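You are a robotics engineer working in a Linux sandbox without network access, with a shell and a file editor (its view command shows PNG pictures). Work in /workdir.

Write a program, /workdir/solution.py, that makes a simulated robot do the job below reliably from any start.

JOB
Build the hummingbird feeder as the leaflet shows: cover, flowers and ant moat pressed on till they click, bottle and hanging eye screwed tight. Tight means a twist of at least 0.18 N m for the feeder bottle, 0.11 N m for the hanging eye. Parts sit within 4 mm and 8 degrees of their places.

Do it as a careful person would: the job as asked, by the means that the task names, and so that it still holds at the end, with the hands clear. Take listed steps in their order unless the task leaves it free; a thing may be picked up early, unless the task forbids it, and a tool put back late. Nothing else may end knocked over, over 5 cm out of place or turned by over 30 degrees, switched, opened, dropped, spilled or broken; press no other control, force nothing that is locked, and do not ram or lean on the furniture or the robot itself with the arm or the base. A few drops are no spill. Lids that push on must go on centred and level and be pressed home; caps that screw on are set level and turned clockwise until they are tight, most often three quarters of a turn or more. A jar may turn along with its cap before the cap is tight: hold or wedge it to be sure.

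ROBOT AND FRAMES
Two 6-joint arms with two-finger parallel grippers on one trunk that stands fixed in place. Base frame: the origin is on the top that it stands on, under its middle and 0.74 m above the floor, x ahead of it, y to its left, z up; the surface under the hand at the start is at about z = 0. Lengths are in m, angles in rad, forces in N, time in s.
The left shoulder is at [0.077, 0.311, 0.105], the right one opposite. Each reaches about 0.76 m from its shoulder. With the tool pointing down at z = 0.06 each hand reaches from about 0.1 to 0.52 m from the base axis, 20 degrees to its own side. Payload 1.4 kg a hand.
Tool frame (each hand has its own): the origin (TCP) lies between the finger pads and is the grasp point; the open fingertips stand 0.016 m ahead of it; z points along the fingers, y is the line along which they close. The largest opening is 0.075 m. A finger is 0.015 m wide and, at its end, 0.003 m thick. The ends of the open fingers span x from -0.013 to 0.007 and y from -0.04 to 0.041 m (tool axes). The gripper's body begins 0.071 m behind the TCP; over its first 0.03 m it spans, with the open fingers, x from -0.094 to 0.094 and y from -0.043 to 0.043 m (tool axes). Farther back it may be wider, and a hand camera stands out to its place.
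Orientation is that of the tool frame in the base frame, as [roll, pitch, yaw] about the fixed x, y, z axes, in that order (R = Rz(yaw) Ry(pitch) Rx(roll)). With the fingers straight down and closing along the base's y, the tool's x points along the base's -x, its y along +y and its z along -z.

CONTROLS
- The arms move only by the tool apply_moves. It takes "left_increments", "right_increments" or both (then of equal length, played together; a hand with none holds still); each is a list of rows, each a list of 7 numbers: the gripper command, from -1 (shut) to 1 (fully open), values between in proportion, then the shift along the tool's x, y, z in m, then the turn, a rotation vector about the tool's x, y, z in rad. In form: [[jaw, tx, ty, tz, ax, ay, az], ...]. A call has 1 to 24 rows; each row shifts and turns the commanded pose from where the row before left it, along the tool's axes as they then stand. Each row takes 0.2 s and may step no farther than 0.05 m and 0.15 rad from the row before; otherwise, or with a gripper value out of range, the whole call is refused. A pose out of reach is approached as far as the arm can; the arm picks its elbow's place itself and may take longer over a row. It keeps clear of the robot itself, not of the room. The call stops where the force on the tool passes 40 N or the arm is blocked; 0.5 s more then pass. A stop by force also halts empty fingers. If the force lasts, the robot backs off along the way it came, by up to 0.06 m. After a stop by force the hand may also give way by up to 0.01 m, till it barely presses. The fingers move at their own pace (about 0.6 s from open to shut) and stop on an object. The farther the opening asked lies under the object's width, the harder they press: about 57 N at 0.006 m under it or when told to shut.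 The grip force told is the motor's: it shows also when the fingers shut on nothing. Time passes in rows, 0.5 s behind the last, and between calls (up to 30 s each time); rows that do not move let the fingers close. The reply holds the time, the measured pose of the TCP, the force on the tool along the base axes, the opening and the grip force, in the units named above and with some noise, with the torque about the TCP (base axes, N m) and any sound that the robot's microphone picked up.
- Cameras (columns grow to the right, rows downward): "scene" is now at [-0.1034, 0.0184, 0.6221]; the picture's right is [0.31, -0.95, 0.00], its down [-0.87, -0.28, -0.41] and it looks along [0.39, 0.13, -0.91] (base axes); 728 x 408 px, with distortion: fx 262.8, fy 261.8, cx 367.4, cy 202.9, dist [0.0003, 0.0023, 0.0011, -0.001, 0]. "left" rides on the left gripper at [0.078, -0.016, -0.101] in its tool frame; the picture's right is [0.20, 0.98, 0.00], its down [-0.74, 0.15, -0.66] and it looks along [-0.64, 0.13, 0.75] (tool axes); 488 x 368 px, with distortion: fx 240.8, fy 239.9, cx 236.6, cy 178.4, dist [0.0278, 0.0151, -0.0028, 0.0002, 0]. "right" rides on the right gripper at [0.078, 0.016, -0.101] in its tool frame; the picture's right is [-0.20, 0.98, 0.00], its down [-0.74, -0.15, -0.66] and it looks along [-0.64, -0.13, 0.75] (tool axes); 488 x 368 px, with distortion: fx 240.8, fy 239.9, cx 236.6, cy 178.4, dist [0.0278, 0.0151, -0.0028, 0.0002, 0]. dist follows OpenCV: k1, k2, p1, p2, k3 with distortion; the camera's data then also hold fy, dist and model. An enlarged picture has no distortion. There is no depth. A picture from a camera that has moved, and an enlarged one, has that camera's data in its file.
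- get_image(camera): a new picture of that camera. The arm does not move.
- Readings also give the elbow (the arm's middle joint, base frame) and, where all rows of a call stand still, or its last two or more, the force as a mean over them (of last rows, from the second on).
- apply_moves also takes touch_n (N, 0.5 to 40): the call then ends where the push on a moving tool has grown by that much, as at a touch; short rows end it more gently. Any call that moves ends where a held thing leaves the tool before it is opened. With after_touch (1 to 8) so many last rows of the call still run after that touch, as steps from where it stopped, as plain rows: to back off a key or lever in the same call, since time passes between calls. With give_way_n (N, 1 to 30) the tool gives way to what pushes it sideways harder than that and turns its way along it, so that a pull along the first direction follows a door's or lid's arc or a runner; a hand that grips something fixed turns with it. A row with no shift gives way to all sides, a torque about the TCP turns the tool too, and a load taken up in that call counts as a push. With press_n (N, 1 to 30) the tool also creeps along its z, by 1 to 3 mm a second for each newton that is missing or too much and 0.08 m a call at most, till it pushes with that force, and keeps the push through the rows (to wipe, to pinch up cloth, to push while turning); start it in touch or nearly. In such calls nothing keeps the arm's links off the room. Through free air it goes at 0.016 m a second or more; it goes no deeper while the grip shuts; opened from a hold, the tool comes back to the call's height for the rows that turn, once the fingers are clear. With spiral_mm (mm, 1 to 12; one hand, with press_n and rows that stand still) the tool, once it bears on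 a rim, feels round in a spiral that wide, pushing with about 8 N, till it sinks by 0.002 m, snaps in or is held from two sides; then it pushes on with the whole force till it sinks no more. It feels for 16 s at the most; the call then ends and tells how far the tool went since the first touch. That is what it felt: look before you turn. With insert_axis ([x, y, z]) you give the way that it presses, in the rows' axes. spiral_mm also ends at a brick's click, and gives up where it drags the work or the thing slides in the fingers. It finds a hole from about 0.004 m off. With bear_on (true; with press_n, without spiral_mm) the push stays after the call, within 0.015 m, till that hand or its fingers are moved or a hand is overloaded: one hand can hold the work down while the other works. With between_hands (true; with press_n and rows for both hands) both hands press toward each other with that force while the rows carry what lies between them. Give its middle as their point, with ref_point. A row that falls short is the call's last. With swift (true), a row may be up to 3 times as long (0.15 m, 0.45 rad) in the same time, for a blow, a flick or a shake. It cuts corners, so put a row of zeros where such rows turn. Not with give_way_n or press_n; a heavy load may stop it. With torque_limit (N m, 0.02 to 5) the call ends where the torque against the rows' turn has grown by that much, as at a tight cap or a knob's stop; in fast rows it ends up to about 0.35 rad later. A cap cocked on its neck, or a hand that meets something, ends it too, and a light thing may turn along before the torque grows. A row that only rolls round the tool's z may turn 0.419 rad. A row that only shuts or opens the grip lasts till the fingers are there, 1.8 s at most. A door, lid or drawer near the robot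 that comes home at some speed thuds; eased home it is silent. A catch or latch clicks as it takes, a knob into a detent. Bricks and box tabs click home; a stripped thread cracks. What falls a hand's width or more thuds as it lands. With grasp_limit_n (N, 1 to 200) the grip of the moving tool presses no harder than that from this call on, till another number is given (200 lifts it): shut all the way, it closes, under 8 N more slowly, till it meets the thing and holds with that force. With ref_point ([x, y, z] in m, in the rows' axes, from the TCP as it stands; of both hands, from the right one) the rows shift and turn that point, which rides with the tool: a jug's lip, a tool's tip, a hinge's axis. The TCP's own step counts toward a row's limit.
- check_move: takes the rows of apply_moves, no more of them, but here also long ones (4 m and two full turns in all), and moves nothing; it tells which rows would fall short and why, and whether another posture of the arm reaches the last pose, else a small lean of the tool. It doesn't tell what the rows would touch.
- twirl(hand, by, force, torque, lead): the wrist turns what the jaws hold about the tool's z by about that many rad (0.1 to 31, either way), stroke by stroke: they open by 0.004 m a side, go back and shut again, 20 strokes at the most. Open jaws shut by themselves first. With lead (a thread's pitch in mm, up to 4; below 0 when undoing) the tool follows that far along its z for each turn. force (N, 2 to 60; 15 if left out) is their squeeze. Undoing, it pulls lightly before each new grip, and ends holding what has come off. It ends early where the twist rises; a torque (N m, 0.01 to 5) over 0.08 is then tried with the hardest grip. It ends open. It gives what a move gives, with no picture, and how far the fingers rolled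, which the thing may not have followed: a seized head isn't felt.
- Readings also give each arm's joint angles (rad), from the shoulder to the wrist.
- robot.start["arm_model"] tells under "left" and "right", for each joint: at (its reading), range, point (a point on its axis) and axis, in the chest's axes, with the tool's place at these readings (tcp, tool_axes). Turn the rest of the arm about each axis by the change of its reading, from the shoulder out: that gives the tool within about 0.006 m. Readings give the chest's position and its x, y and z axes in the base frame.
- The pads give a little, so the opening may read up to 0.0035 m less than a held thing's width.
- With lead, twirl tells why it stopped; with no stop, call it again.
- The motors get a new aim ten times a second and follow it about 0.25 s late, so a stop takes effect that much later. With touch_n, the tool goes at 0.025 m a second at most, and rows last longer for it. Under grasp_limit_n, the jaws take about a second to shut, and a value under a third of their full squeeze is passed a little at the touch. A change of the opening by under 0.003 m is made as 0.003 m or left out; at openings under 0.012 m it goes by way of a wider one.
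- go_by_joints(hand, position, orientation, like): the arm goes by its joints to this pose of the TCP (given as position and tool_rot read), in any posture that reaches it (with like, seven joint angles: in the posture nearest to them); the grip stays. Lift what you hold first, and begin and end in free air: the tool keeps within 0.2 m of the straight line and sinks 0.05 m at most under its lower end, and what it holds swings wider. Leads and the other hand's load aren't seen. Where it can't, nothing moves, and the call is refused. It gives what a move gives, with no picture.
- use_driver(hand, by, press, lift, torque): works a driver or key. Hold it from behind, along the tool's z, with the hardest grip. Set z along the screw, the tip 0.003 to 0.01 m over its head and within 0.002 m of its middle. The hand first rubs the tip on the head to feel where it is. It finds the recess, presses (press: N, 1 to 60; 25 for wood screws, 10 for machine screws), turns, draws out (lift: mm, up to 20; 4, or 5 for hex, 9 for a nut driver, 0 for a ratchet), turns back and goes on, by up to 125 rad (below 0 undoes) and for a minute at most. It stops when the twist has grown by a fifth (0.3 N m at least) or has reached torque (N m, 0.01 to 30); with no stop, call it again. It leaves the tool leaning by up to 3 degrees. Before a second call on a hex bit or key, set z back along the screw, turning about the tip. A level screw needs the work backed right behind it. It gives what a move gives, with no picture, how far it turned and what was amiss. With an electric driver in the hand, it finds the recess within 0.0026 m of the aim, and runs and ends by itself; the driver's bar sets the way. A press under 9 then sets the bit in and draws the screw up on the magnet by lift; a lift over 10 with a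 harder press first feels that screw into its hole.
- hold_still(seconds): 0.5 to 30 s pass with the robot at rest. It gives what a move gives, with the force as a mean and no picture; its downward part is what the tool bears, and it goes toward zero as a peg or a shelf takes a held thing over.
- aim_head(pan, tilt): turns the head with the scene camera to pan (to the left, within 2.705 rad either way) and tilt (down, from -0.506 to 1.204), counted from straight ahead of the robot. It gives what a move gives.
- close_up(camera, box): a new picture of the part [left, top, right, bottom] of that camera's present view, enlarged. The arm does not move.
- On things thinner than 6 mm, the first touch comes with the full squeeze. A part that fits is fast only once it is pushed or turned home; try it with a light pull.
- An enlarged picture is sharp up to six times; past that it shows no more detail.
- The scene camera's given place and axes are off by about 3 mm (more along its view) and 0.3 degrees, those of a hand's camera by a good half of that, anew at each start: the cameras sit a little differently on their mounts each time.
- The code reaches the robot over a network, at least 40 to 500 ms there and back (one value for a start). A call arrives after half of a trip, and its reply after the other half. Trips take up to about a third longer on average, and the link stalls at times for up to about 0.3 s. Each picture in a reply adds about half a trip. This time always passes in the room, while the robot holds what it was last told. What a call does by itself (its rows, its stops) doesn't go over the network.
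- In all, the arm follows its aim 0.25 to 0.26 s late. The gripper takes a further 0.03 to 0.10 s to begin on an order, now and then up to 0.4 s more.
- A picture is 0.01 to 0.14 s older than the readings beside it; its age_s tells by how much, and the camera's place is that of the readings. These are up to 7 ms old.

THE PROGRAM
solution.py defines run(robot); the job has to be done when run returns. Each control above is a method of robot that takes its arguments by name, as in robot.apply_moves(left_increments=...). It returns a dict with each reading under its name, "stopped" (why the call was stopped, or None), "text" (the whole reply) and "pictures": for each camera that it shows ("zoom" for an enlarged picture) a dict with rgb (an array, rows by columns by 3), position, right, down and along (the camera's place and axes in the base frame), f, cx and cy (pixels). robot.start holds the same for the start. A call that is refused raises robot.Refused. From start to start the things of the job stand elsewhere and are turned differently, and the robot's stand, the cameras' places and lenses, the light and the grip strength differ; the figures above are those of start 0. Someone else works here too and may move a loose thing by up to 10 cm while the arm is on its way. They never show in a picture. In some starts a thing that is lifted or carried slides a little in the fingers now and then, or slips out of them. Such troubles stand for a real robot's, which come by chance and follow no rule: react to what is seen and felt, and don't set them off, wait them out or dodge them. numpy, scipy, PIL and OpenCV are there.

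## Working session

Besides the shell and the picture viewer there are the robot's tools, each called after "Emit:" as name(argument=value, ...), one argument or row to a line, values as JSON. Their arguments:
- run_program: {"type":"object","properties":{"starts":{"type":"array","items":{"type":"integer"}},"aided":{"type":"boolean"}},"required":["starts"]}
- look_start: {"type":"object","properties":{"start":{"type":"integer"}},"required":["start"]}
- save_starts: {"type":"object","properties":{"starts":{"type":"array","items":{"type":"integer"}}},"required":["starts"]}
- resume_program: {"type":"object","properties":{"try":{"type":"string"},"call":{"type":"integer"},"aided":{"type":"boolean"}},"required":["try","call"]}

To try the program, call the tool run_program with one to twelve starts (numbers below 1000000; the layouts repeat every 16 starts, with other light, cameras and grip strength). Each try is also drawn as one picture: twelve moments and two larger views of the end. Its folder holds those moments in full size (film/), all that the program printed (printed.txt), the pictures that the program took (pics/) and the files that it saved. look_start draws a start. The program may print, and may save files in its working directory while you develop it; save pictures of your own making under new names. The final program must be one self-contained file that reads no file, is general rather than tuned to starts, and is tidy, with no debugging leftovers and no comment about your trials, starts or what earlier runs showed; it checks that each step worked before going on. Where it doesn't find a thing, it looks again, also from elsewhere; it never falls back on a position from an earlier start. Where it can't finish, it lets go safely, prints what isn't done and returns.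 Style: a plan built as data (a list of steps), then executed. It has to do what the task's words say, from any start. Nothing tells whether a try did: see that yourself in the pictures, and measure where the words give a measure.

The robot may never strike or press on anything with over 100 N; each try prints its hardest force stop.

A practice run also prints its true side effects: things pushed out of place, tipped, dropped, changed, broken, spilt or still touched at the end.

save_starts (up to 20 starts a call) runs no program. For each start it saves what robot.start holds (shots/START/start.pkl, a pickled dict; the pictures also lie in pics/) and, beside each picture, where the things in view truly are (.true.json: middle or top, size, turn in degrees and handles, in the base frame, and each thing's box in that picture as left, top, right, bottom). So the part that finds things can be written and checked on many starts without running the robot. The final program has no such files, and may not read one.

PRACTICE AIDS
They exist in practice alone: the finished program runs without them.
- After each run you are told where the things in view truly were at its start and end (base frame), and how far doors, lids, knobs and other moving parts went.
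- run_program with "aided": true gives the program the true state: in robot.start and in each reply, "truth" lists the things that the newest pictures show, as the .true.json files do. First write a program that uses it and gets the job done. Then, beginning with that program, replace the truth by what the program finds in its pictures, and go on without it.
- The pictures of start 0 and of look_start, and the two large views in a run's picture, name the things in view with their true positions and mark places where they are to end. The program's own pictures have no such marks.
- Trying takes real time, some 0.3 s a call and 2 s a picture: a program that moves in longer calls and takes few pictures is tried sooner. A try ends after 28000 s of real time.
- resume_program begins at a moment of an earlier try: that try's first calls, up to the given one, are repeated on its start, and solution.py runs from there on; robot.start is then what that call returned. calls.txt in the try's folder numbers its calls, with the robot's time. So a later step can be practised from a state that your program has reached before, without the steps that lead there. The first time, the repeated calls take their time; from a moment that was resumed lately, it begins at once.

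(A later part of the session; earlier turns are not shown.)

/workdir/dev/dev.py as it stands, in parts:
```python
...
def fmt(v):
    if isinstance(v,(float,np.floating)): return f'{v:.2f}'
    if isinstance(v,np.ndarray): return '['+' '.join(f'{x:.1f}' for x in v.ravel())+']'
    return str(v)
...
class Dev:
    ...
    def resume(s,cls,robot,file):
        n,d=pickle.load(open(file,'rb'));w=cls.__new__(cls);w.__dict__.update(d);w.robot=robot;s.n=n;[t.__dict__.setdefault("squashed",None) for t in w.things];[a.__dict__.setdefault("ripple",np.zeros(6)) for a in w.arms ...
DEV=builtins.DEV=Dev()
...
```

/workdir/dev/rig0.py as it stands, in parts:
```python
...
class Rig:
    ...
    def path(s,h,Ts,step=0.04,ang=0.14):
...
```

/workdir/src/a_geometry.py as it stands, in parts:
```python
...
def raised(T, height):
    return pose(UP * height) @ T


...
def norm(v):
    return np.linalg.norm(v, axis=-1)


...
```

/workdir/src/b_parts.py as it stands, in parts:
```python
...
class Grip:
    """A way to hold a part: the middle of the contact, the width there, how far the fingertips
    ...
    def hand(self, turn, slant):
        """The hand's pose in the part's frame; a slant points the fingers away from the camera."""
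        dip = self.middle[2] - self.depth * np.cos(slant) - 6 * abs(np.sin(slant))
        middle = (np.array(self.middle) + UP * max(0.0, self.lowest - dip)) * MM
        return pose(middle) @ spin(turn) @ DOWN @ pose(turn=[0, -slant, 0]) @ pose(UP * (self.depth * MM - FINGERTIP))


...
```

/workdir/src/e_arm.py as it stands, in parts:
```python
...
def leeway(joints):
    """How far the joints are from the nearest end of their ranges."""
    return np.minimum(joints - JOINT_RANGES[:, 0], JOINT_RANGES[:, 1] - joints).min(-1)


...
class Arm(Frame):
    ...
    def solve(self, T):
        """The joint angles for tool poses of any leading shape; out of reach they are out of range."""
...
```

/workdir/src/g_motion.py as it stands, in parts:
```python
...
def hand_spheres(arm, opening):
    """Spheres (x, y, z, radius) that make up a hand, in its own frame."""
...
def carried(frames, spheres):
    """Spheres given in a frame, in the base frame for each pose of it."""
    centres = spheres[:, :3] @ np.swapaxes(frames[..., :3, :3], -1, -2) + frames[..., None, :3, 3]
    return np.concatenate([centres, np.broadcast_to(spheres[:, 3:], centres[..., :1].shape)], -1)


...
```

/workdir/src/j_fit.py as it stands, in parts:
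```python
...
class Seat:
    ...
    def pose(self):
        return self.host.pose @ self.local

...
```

View /workdir/tmp/b.png

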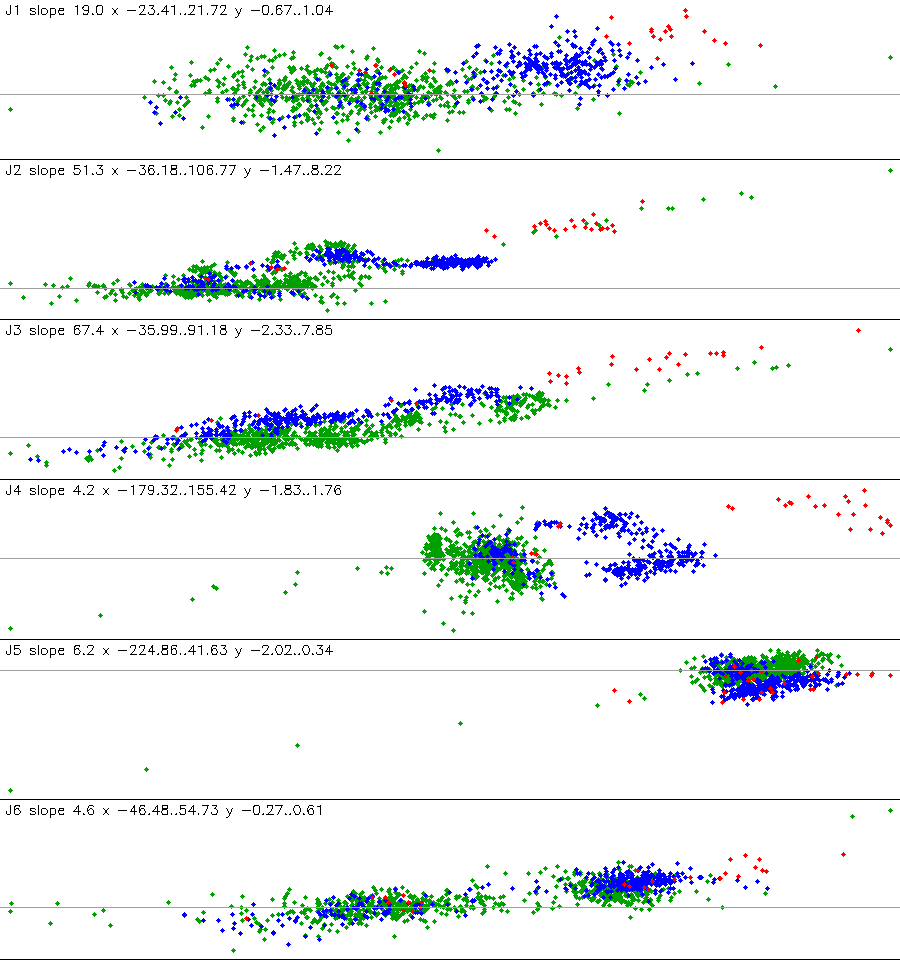

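```bash
cd /workdir && cat > tmp/a.py <<'E'
import sys;sys.path.insert(0,'/workdir/dev')
from dev import *
from k_screw import *
w=DEV.resume(Screwing,None,'/workdir/runs/025_start0/cp_g15.pkl')
L,R=w.arms;ang=np.arange(-np.pi,np.pi,0.05)
G=Grip((0,0,20),50,5,0)
for d in ((0.288,0.15),(0.288,0.25),(0.238,0.15),(0.38,0.185)):
    moat=pose([*d,0.139]);eye=raised(moat,0.023)
    b=np.arctan2(*(R.base[:2,3]-d)[::-1])
    print(d)
    for s in (1.4,1.57,1.75):
      for dh in (0,0.3,0.6):
        H=moat@G.hand(b+dh,s);q=R.solve(H);q2=R.solve(H@pose([0,0,-0.05]));A=carried(H,hand_spheres(R,0.049))
        out=[]
        for sl in (0.4,0.5,0.6,0.7):
            ok=np.ones(len(ang),bool)
            for g in (Grip((0,0,32),5.7,10,15),Grip((0,0,28),31.5,5,15)):
                E=np.array([eye@g.hand(a,sl) for a in ang]);B=carried(E,hand_spheres(L,0.043))
                c=(norm(B[:,:,None,:3]-A[:,:3])-B[:,:,None,3]-A[:,3]).min((1,2))
                ok&=(leeway(L.solve(E))>0.1)&(c>0.004)
            out.append(ok.sum()*.05)
        print('  ',s,dh,fmt(min(leeway(q),leeway(q2))),fmt(q),fmt(np.array(out)),fmt(c.max()*1000),fmt((A[:,2]-A[:,3]).min()*1000))
E
python3 tmp/a.py
```

```text
(0.288, 0.15)
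   1.4 0 -1.39 [1.1 1.4 0.0 3.2 0.0 3.1] [1.4 1.1 1.1 1.0] 7.64 73.77
   1.4 0.3 -1.38 [1.2 1.4 0.0 3.2 0.2 3.1] [1.1 0.8 0.8 0.7] 7.64 73.77
   1.4 0.6 -1.38 [1.2 1.4 0.0 3.2 0.4 3.1] [0.8 0.5 0.5 0.4] 7.64 73.77
   1.57 0 -1.50 [1.1 1.4 0.0 3.3 -0.0 -3.1] [2.0 2.0 2.1 1.8] 14.40 51.83
   1.57 0.3 -1.50 [1.2 1.4 0.0 3.3 0.2 3.1] [1.7 1.7 1.8 1.5] 14.42 51.83
   1.57 0.6 -1.50 [1.3 1.4 0.0 3.3 0.4 3.1] [1.4 1.4 1.5 1.2] 14.42 51.83
   1.75 0 -1.62 [1.1 1.5 0.0 3.4 0.0 -3.1] [2.0 2.1 2.1 2.1] 19.24 31.29
   1.75 0.3 -1.62 [1.2 1.5 0.0 3.4 0.2 -3.1] [2.0 1.8 1.8 1.8] 19.24 31.29
   1.75 0.6 -1.63 [1.3 1.5 0.0 3.4 0.4 -3.1] [2.0 1.5 1.5 1.5] 19.24 31.29
(0.288, 0.25)
   1.4 0 -1.36 [1.2 1.4 0.0 3.1 0.0 3.1] [1.5 1.3 1.2 1.2] 7.43 73.77
   1.4 0.3 -1.36 [1.2 1.4 0.0 3.1 0.2 3.1] [1.2 1.0 0.9 1.0] 7.43 73.77
   1.4 0.6 -1.35 [1.3 1.4 0.0 3.1 0.5 3.1] [0.9 0.7 0.6 0.7] 7.43 73.77
   1.57 0 -1.48 [1.2 1.5 0.0 3.3 0.0 3.1] [1.8 2.0 2.0 2.0] 14.60 51.83
   1.57 0.3 -1.48 [1.2 1.5 0.0 3.3 0.2 3.1] [1.8 1.9 1.9 1.7] 14.60 51.83
   1.57 0.6 -1.49 [1.3 1.4 0.0 3.3 0.5 3.1] [1.6 1.6 1.6 1.4] 14.60 51.83
   1.75 0 -1.61 [1.2 1.5 0.0 3.4 0.0 -3.1] [1.8 2.0 2.0 2.1] 19.01 31.29
   1.75 0.3 -1.61 [1.2 1.5 0.0 3.4 0.2 -3.1] [1.8 2.0 2.0 2.0] 19.01 31.29
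   1.75 0.6 -1.63 [1.3 1.5 0.0 3.4 0.5 -3.1] [1.8 1.7 1.7 1.7] 19.07 31.29
(0.238, 0.15)
   1.4 0 -1.39 [1.2 1.4 0.0 3.2 0.0 3.1] [1.1 0.8 0.8 0.8] 7.51 73.77
   1.4 0.3 -1.39 [1.3 1.4 0.0 3.2 0.2 3.1] [0.8 0.5 0.5 0.5] 7.51 73.77
   1.4 0.6 -1.38 [1.3 1.4 0.0 3.2 0.4 3.1] [0.5 0.2 0.2 0.2] 7.51 73.77
   1.57 0 -1.50 [1.2 1.4 0.0 3.3 -0.0 -3.1] [1.7 1.7 1.8 1.5] 14.53 51.83
   1.57 0.3 -1.50 [1.3 1.4 0.0 3.3 0.2 3.1] [1.4 1.4 1.5 1.2] 14.50 51.83
   1.57 0.6 -1.51 [1.4 1.4 0.0 3.3 0.4 3.1] [1.1 1.1 1.2 0.9] 14.50 51.83
   1.75 0 -1.62 [1.2 1.5 0.0 3.4 0.0 -3.1] [1.9 1.8 1.8 1.8] 19.10 31.29
   1.75 0.3 -1.62 [1.3 1.5 0.0 3.4 0.2 -3.1] [1.9 1.5 1.5 1.5] 19.10 31.29
   1.75 0.6 -1.64 [1.4 1.5 0.0 3.4 0.4 -3.1] [1.9 1.2 1.2 1.2] 19.31 31.29
(0.38, 0.185)
   1.4 0 -1.37 [1.0 1.4 0.0 3.1 0.0 3.1] [1.6 1.4 1.4 1.5] 7.40 73.77
   1.4 0.3 -1.37 [1.1 1.4 0.0 3.1 0.2 3.1] [1.4 1.2 1.1 1.2] 7.40 73.77
   1.4 0.6 -1.36 [1.1 1.4 0.0 3.1 0.5 3.1] [1.1 0.9 0.8 0.9] 7.40 73.77
   1.57 0 -1.49 [1.0 1.5 0.0 3.3 0.0 3.1] [2.0 2.1 2.2 2.1] 14.63 51.83
   1.57 0.3 -1.49 [1.1 1.4 0.0 3.3 0.2 3.1] [2.0 2.1 2.1 1.9] 14.63 51.83
   1.57 0.6 -1.49 [1.1 1.4 0.0 3.3 0.5 3.1] [1.7 1.8 1.8 1.6] 14.63 51.83
   1.75 0 -1.61 [1.0 1.5 0.0 3.4 0.0 -3.1] [2.0 2.1 2.2 2.4] 18.99 31.29
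   1.75 0.3 -1.61 [1.1 1.5 0.0 3.4 0.2 -3.1] [2.0 2.1 2.1 2.1] 18.99 31.29
   1.75 0.6 -1.63 [1.1 1.5 0.0 3.4 0.5 -3.1] [2.0 1.9 1.9 1.9] 19.25 31.29
```

```bash
cd /workdir && ls && wc -l src/*.py dev/*.py && cat src/a_geometry.py src/b_parts.py
```

```text
dev
mont.py
pics
runs
shots
solution.py
src
start0
tmp
   265 src/a_geometry.py
   161 src/b_parts.py
   190 src/c_vision.py
   141 src/d_belief.py
   226 src/e_arm.py
   168 src/f_sight.py
   182 src/g_motion.py
    80 src/h_setup.py
   183 src/i_hands.py
   102 src/j_fit.py
    74 src/k_screw.py
    52 dev/ba.py
    10 dev/data.py
    70 dev/dev.py
     8 dev/ed.py
    31 dev/kin0.py
    24 dev/lag.py
    76 dev/models0.py
    51 dev/rig0.py
    12 dev/tr.py
    24 dev/viz.py
  2130 total
import itertools
from dataclasses import dataclass, field
from functools import lru_cache

import cv2
import numpy as np
from scipy.optimize import least_squares
from scipy.spatial import ConvexHull
from scipy.spatial.transform import Rotation

MM = 0.001
DEG = np.pi / 180
UP = np.array([0.0, 0.0, 1.0])


# --------------------------------------------------------------------------------------
# Rigid motions
# --------------------------------------------------------------------------------------

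def rot(vector):
    return cv2.Rodrigues(np.asarray(vector, float))[0]


def rotvec(matrix):
    return Rotation.from_matrix(matrix[:3, :3]).as_rotvec()


def pose(place=(0, 0, 0), turn=None):
    T = np.eye(4)
    T[:3, 3] = place
    if turn is not None:
        T[:3, :3] = turn[:3, :3] if np.ndim(turn) == 2 else rot(turn)
    return T


def spin(angle):
    return pose(turn=[0, 0, angle])


def inv(T):
    return pose(-T[:3, :3].T @ T[:3, 3], T[:3, :3].T)


def apply(T, points):
    return np.asarray(points, float) @ T[:3, :3].T + T[:3, 3]


def nudge(T, step):
    """T shifted by step[:3] and turned about its own origin by step[3:], in its parent's axes."""
    return pose(T[:3, 3] + step[:3], rot(step[3:]) @ T[:3, :3])


def gap(A, B):
    """The step for which nudge(A, step) is B."""
    return np.r_[B[:3, 3] - A[:3, 3], rotvec(B[:3, :3] @ A[:3, :3].T)]


def raised(T, height):
    return pose(UP * height) @ T


def skew(v):
    return np.array([[0, -v[2], v[1]], [v[2], 0, -v[0]], [-v[1], v[0], 0.0]])


def norm(v):
    return np.linalg.norm(v, axis=-1)


def unit(v):
    v = np.asarray(v, float)
    return v / np.maximum(norm(v), 1e-12)[..., None]


def wrap(angle, period=2 * np.pi):
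    return (angle + period / 2) % period - period / 2


def heading(T):
    return np.arctan2(T[1, 0] - T[0, 1], T[0, 0] + T[1, 1])


def lean(T):
    return np.arccos(np.clip(T[2, 2], -1, 1))


def around(count, phase=0.0):
    a = phase + 2 * np.pi * np.arange(count) / count
    return np.c_[np.cos(a), np.sin(a), np.zeros(count)]


def grid(reach, step):
    ticks = np.arange(-round(reach / step), round(reach / step) + 1) * step
    return np.array(list(itertools.product(ticks, ticks, [0.0])))


def line_to(A, B, step):
    """Poses along the straight way from A to B, at most a step (m) apart."""
    whole = gap(A, B)
    count = int(max(norm(whole[:3]), 0.2 * norm(whole[3:])) / step) + 1
    return np.array([nudge(A, whole * (k + 1) / count) for k in range(count)])


# --------------------------------------------------------------------------------------
# Shapes: the edges that a thing shows, and the solids that hide edges behind them
# --------------------------------------------------------------------------------------

class Shape:
    """Built in millimetres, used in metres. An edge sample is a point, its tangent, the normals
    of the two faces that meet there, the radius of its rounding, whether it is a crease and
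    whether it has the shape's colour."""

    def __init__(self, colour=None, spacing=1.0):
        self.colour = colour
        self.spacing = spacing
        self.edges = np.zeros((0, 15))
        self.lathes = []
        self.triangles = np.zeros((0, 3, 3))

    def _add(self, frame, points, tangent, first, second, rounding, crease):
        R = frame[:3, :3]
        columns = [apply(frame, points) * MM]
        columns += [np.broadcast_to(v, points.shape) @ R.T for v in (tangent, first, second)]
        columns += [np.full((len(points), 1), float(v)) for v in (rounding * MM, crease, bool(self.colour))]
        self.edges = np.vstack([self.edges, np.hstack(columns)])
        low, high = self.edges[:, :3].min(0), self.edges[:, :3].max(0)
        self.centre = (low + high) / 2
        self.plain = self.edges[:, 14].all()
        self.radius = (norm(self.edges[:, :3] - self.centre) + self.edges[:, 12]).max()

    def line(self, a, b, first, second, rounding=0.0, crease=True, frame=np.eye(4)):
        a, b = np.asarray(a, float), np.asarray(b, float)
        count = int(norm(b - a) / self.spacing + 0.713)
        if count:
            along = (np.arange(count)[:, None] + 0.5) / count
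            self._add(frame, a + along * (b - a), unit(b - a), first, second, rounding, crease)
        return self

    def circle(self, radius, z, first=(0, 1), second=(0, 1), crease=True, frame=np.eye(4)):
        out = around(int(2 * np.pi * radius / self.spacing) + 6)
        self._add(frame, out * radius + UP * z, np.cross(UP, out), out * first[0] + UP * first[1],
                  out * second[0] + UP * second[1], 0, crease)
        return self

    def lathe(self, profile, opaque=True, frame=np.eye(4)):
        """A solid of revolution; the (radius, z) profile runs anticlockwise."""
        corners = np.array(profile, float)
        ends = np.roll(corners, -1, 0)
        normals = unit((ends - corners)[:, ::-1] * [1, -1])
        out, before, after = around(120), around(120, -np.pi / 120), around(120, np.pi / 120)
        for i, (a, b, n) in enumerate(zip(corners, ends, normals)):
            if a[0] > 0:
                self.circle(*a, normals[i - 1], n, normals[i - 1] @ n < 0.85, frame)
            count = int(abs(b[1] - a[1]) / self.spacing + 0.213)
            for k in range(count if a[0] + b[0] > 0 else 0):
                r, z = a + (b - a) * (k + 0.5) / count
                self._add(frame, out * r + UP * z, UP * n[0] - out * n[1],
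                          before * n[0] + UP * n[1], after * n[0] + UP * n[1], 0, False)
        if opaque:
            self.lathes.append((np.linalg.inv(pose(frame[:3, 3] * MM, frame)), corners * MM, ends * MM))
        return self

    def loft(self, rings, rounding=0.0, frame=np.eye(4), opaque=True, creased=True):
        """A solid through anticlockwise rings of corners, lowest first, grown by its rounding."""
        rings = np.array(rings, float)
        creased = creased and not rounding
        for k, (low, high) in enumerate(zip(rings, rings[1:])):
            normals = unit(np.cross(np.roll(low, -1, 0) - low, high - low))
            for i, n in enumerate(normals):
                j = (i + 1) % len(low)
                if k == 0:
                    self.line(low[i], low[j], n, -UP, rounding, creased, frame)
                if k == len(rings) - 2:
                    self.line(high[i], high[j], n, UP, rounding, creased, frame)
                crease = creased and normals[i - 1] @ n < 0.5
                self.line(low[i], high[i], normals[i - 1], n, rounding, crease, frame)
            if opaque:
                self.hull(np.vstack([low, high]), frame)
        return self

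    def prism(self, outline, bottom, top, rounding=0.0, frame=np.eye(4), opaque=True):
        return self.loft([[(x, y, z) for x, y in outline] for z in (bottom, top)], rounding, frame, opaque)

    def rod(self, a, b, radius, across):
        """A round bar; across is any direction square to it."""
        sides = around(4)[:, :2] @ [across, unit(np.cross(np.subtract(b, a), across))]
        for i in range(4):
            self.line(a, b, sides[i - 1], sides[i], radius, False)
        corners = around(8)[:, :2] @ sides[:2] * radius * 0.97
        return self.hull(np.vstack([corners + a, corners + b])) if radius > 1 else self

    def box(self, x, y, z, rounding=0.0, frame=np.eye(4)):
        (x0, x1), (y0, y1), (z0, z1) = [(min(v) + rounding, max(v) - rounding) for v in (x, y, z)]
        self.prism([(x0, y0), (x1, y0), (x1, y1), (x0, y1)], z0, z1, rounding, frame, opaque=False)
        return self.block(*[(min(v) + 0.3 * rounding, max(v) - 0.3 * rounding) for v in (x, y, z)], frame)

    def block(self, x, y, z, frame=np.eye(4)):
        return self.hull(list(itertools.product(x, y, z)), frame)

    def hull(self, points, frame=np.eye(4)):
        """A convex solid that hides things but has no edges of its own."""
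        points = apply(frame, points) * MM
        self.triangles = np.vstack([self.triangles, points[ConvexHull(points).simplices]])
        return self

    def outline(self, eye, rows=None):
        """The edges that face an eye: their rows, points, tangents, outward directions and
        whether they lie on the silhouette. A face seen at a grazing angle mirrors its
        surroundings, so its edges are left out."""
        e = self.edges
        sight = unit(eye - e[:, :3])
        facing1, facing2 = (e[:, 6:9] * sight).sum(1), (e[:, 9:12] * sight).sum(1)
        limb = (facing1 > 0) != (facing2 > 0)
        if rows is None:
            mirrors = (np.maximum(facing1, facing2) < 0.22) & ((e[:, 6:9] * e[:, 9:12]).sum(1) < 0.5)
            rows = np.flatnonzero((limb | (e[:, 13] > 0) & (facing1 > 0)) & ~(mirrors & (e[:, 12] < 2 * MM)))
        e, limb = e[rows], limb[rows]
        out = unit(e[:, 6:9] + e[:, 9:12])
        side = unit(np.cross(e[:, 3:6], sight[rows]))
        side *= np.sign((side * out).sum(1))[:, None]
        out = np.where(limb[:, None], side, out)
        return rows, e[:, :3] + out * e[:, 12:13], e[:, 3:6], out, limb

    def hides(self, eye, points):
        """Whether the solids lie between the eye and each point."""
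        hidden = np.zeros(len(points), bool)
        ray = points - eye
        reach = np.clip(ray @ (self.centre - eye) / (ray * ray).sum(1), 0, 1)
        near = np.flatnonzero(norm(eye + ray * reach[:, None] - self.centre) < self.radius + 2 * MM)
        if not len(near):
            return hidden
        with np.errstate(divide="ignore", invalid="ignore"):
            for frame, a, b in self.lathes:
                hidden[near] |= self._meets_lathe(apply(frame, eye), ray[near] @ frame[:3, :3].T, a, b)
            if len(self.triangles):
                hidden[near] |= self._meets_triangles(eye, ray[near])
        return hidden

    @staticmethod
    def _meets_lathe(eye, ray, starts, ends):
        dd, de, ee = (ray[:, :2] ** 2).sum(1), ray[:, :2] @ eye[:2], eye[:2] @ eye[:2]
        met = np.zeros(len(ray), bool)
        for (r0, z0), (r1, z1) in zip(starts, ends):
            if abs(z1 - z0) < 1e-5:
                t = (z0 - eye[2]) / ray[:, 2]
                rr = ee + 2 * t * de + t * t * dd
                met |= (t > 0) & (t < 1) & ((rr - r0 * r0) * (rr - r1 * r1) < 0)
            elif r0 + r1 > 0:
                slope = (r1 - r0) / (z1 - z0)
                u, v = r0 + slope * (eye[2] - z0), slope * ray[:, 2]
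                a, b = dd - v * v, de - u * v
                root = np.sqrt(b * b - a * (ee - u * u))
                for t in ((-b - root) / a, (-b + root) / a):
                    z = eye[2] + t * ray[:, 2]
                    met |= (t > 0) & (t < 1) & ((z - z0) * (z - z1) < 0)
        return met

    def _meets_triangles(self, eye, ray):
        a = self.triangles[:, 0]
        e1, e2, s = self.triangles[:, 1] - a, self.triangles[:, 2] - a, eye - a
        n = np.cross(e1, e2)
        det = -ray @ n.T
        u, v, t = ray @ np.cross(e2, s).T / det, ray @ np.cross(s, e1).T / det, (s * n).sum(1) / det
        return ((u >= 0) & (v >= 0) & (u + v <= 1) & (t > 0) & (t < 1)).any(1)

from a_geometry import *  # BUILD


# --------------------------------------------------------------------------------------
# The feeder's parts and the gripper (millimetres; a part's origin is the middle of its lower mating end)
# --------------------------------------------------------------------------------------

FINGERTIP = 16 * MM
WIDEST = 75 * MM
DOWN = pose(turn=np.diag([-1.0, 1.0, -1.0]))
FINGER_SECTIONS = [(-60, -66, 7.6, 3.5, 28), (-41.3, -53, 7.3, 2.2, 19.2),  # z, x from, to, y from, to
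                   (-12.1, -29, 6.6, 0.4, 7.4), (16, -5.95, 5.95, 0, 2.6)]


@lru_cache(maxsize=16)
def gripper_shape(opening):
    shape = Shape()
    for side in (1, -1):
        rings = []
        for z, x0, x1, inner, outer in FINGER_SECTIONS:
            y0, y1 = sorted(side * (opening / MM / 2 + y) for y in (inner, outer))
            rings.append([(x0, y0, z), (x1, y0, z), (x1, y1, z), (x0, y1, z)])
        shape.loft(rings, creased=False)
    shape.box((-95, 10), (-60, 60), (-110, -63))
    shape.edges = shape.edges[shape.edges[:, 2] > -38 * MM]
    return shape


def dish_shape():
    shape = Shape("red", 1.2).lathe([(0, 0.9), (58, 0.9), (58, 28), (55.8, 28), (55, 27.2), (55, 4),
                                     (8.95, 4), (8.95, 16), (6.95, 18), (0, 18)])
    half = np.array([(55, -12.4), (69.8, -12.4), (69.8, -3.4), (66.2, -3.4), (66.2, -7.4), (59.2, -7.4)])
    for frame in (spin(k * np.pi / 2) for k in range(4)):
        shape.box((55, 78), (-12.35, 12.35), (0, 11.75), frame=frame)
        shape.prism(np.vstack([half, half[::-1] * [1, -1]]), 11.75, 24.85, frame=frame, opaque=False)
        for side in (np.array([1, 1]), np.array([-1, -1])):
            shape.block((55, 69.8), side * (7.4, 12.4), (0, 24.85), frame)
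            shape.block((66.2, 69.8), side * (3.4, 12.4), (0, 24.85), frame)
            shape.block((57, 79), side * (12, 28), (-1, 8), frame)
    return shape


def valve_shape():
    return Shape(None, 0.8).lathe([(9.35, 0), (27, 0), (27, 3.9), (14, 3.9), (14, 18), (10.1, 18), (9.35, 17.2)])


def perch_shape():
    shape = Shape("green", 0.7).box((29.1, 35.9), (-22, 22), (0, 9.8), 1.7)
    return shape.box((0, 31.5), (-2.7, 2.7), (0, 9.7), 0.1).box((-2.9, 2.9), (-6.95, 6.95), (0, 9.8), 0.6)


def cover_shape():
    shape = Shape("red").lathe([(9, 7), (51, 7), (51, 0), (54.5, 0), (54.5, 7), (66.5, 7), (66.5, 10), (21, 10),
                                (21, 28), (16.2, 28), (15.2, 27), (15.2, 10.7), (9, 10.7)])
    for port in around(4, np.pi / 4) * 42:
        shape.circle(5.1, 10, frame=pose(port))
    return shape


def flower_shape():
    petals = around(48)[:, :2] * (13.56 + 1.72 * around(8)[np.arange(48) % 8, :1])
    shape = Shape("yellow", 0.7).lathe([(0, 0), (4.7, 0), (4.7, 7.4), (8, 7.4), (8, 16.9), (0, 16.9)])
    shape.prism(petals, 16.9, 19, opaque=False)
    for k in range(0, 24, 8):
        shape.hull([(*petals[k + i], z) for i in (-4, -2, 0, 2, 4, 20, 22, 24, 26, 28) for z in (16.9, 19)])
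    return shape


def ring_shape(squash=np.eye(4)):
    return Shape("black", 0.6).lathe([(9, 0), (14.5, 0), (14.5, 4), (9, 4)], frame=squash)


def bottle_shape():
    shape = Shape().lathe([(0, 0), (14.75, 0), (14.75, 21.7), (27.2, 35.4), (28, 42), (28, 87.5), (25.6, 92.4),
                           (12.6, 98.1), (5.9, 98.1), (5.9, 108.3), (5.2, 109), (0, 109)])
    shape.edges[norm(shape.edges[:, :2]) > 17 * MM, 13] = 0
    shape.colour = "red"
    for z, side in itertools.product((48.9, 65.05, 81.2), (1, -1)):
        shape.circle(28.4, z + 0.7 * side, (1, 0.02 * side), (-1, 0.02 * side), crease=False)
    return shape


def moat_shape():
    return Shape("green", 0.8).lathe([(6.3, 0), (12.95, 0), (12.95, 12), (22.9, 12), (22.9, 15), (25, 15), (25, 32),
                                      (22.2, 32), (22.2, 15), (9, 15), (9, 33), (5, 33), (4.25, 32.2), (4.25, 20),
                                      (0, 20), (0, 12), (6.3, 12)])


def eye_shape():
    shape = Shape("gold", 0.7).lathe([(0, 0), (3.1, 0), (4, 0.9), (4, 10), (8, 10), (8, 14.05), (0, 14.05)])
    loop = around(12)[:, [0, 2, 1]] * 13.2 + UP * 28.1
    for a, b in zip(loop, np.roll(loop, -1, 0)):
        shape.rod(a, b, 2.8, np.array([0.0, 1.0, 0.0]))
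    return shape


BOARD_TOP = 14 * MM
BOARD = Shape(spacing=20).box((-60, 60), (-60, 60), (0, BOARD_TOP / MM - 0.3))


@dataclass
class Grip:
    """A way to hold a part: the middle of the contact, the width there, how far the fingertips
    reach past it, the lowest that they may go, and the hand's headings in the part's frame."""
    middle: tuple
    width: float
    depth: float
    lowest: float
    headings: tuple = (0.0,)
    for_fitting: bool = True

    def hand(self, turn, slant):
        """The hand's pose in the part's frame; a slant points the fingers away from the camera."""
        dip = self.middle[2] - self.depth * np.cos(slant) - 6 * abs(np.sin(slant))
        middle = (np.array(self.middle) + UP * max(0.0, self.lowest - dip)) * MM
        return pose(middle) @ spin(turn) @ DOWN @ pose(turn=[0, -slant, 0]) @ pose(UP * (self.depth * MM - FINGERTIP))


@dataclass
class Kind:
    """folds: its rotational symmetry (0 for round). rest: its height where it is laid out.
    bulk: upright cylinders (x, y, radius, top) that enclose it. entry: how far it sinks from
    first meeting its seat. pitch: that of its thread. soft: it goes oval in a grip."""
    name: str
    count: int
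    shape: Shape
    folds: int
    rest: float
    bulk: list
    grips: list = field(default_factory=list)
    entry: float = 0.0
    pitch: float = 0.0
    soft: bool = False

    @property
    def keyed(self):
        """Whether it matters how it is turned in its seat."""
        return bool(self.folds and not self.pitch)

    def turns(self, at_seat=False):
        """The turns about its axis that make no difference."""
        count = self.folds if self.keyed or self.folds and not at_seat else 24
        return np.arange(count) * 2 * np.pi / count


KINDS = {kind.name: kind for kind in [
    Kind("dish", 1, dish_shape(), 4, 6, [(0, 0, 58, 28)] + [(x, y, 16, 25) for x, y, _ in around(4) * 58]),
    Kind("cover", 1, cover_shape(), 4, 0, [(0, 0, 66.5, 10), (0, 0, 21, 28)],
         [Grip((0, 0, 21), 41, 8, 12.5, tuple(np.arange(6) * np.pi / 12))], entry=6),
    Kind("moat", 1, moat_shape(), 0, 0, [(0, 0, 25, 33)], [Grip((0, 0, 24), 50, 9, 12)], entry=11.5),
    Kind("valve", 1, valve_shape(), 0, 0, [(0, 0, 27, 4), (0, 0, 14, 18)], [Grip((0, 0, 13), 28, 7, 6)], entry=14),
    Kind("bottle", 1, bottle_shape(), 0, 4, [(0, 0, 28.5, 98), (0, 0, 6, 109)],
         [Grip((0, 0, 68), 55.5, 12, 45)], entry=15, pitch=3),
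    Kind("perch", 4, perch_shape(), 1, 0, [(0, 0, 8, 10), (17, 0, 8, 10), (32, -12, 10, 10), (32, 12, 10, 10)],
         [Grip((32.5, 11, 5), 6.8, 4, 1, (np.pi / 2,)), Grip((32.5, -11, 5), 6.8, 4, 1, (-np.pi / 2,)),
          Grip((19.5, 0, 5), 5.4, 4, 1, (np.pi,), False), Grip((12.5, 0, 5), 5.4, 4, 1, (0.0,), False)], entry=13),
    Kind("flower", 4, flower_shape(), 6, 6, [(0, 0, 15, 19)], [Grip((0, 0, 18), 28, 5, 11)], entry=7.4),
    Kind("ring", 1, ring_shape(), 0, 21, [(0, 0, 14.5, 4)], [Grip((0, 0, 3), 29, 2, 1)], entry=17, soft=True),
    Kind("eye", 1, eye_shape(), 2, 4, [(0, 0, 16.5, 45)],
         [Grip((0, 0, 32), 5.7, 12, 15), Grip((0, 0, 28), 31.5, 7, 15, (np.pi / 2,), False)], entry=10, pitch=1.25),
]}
```

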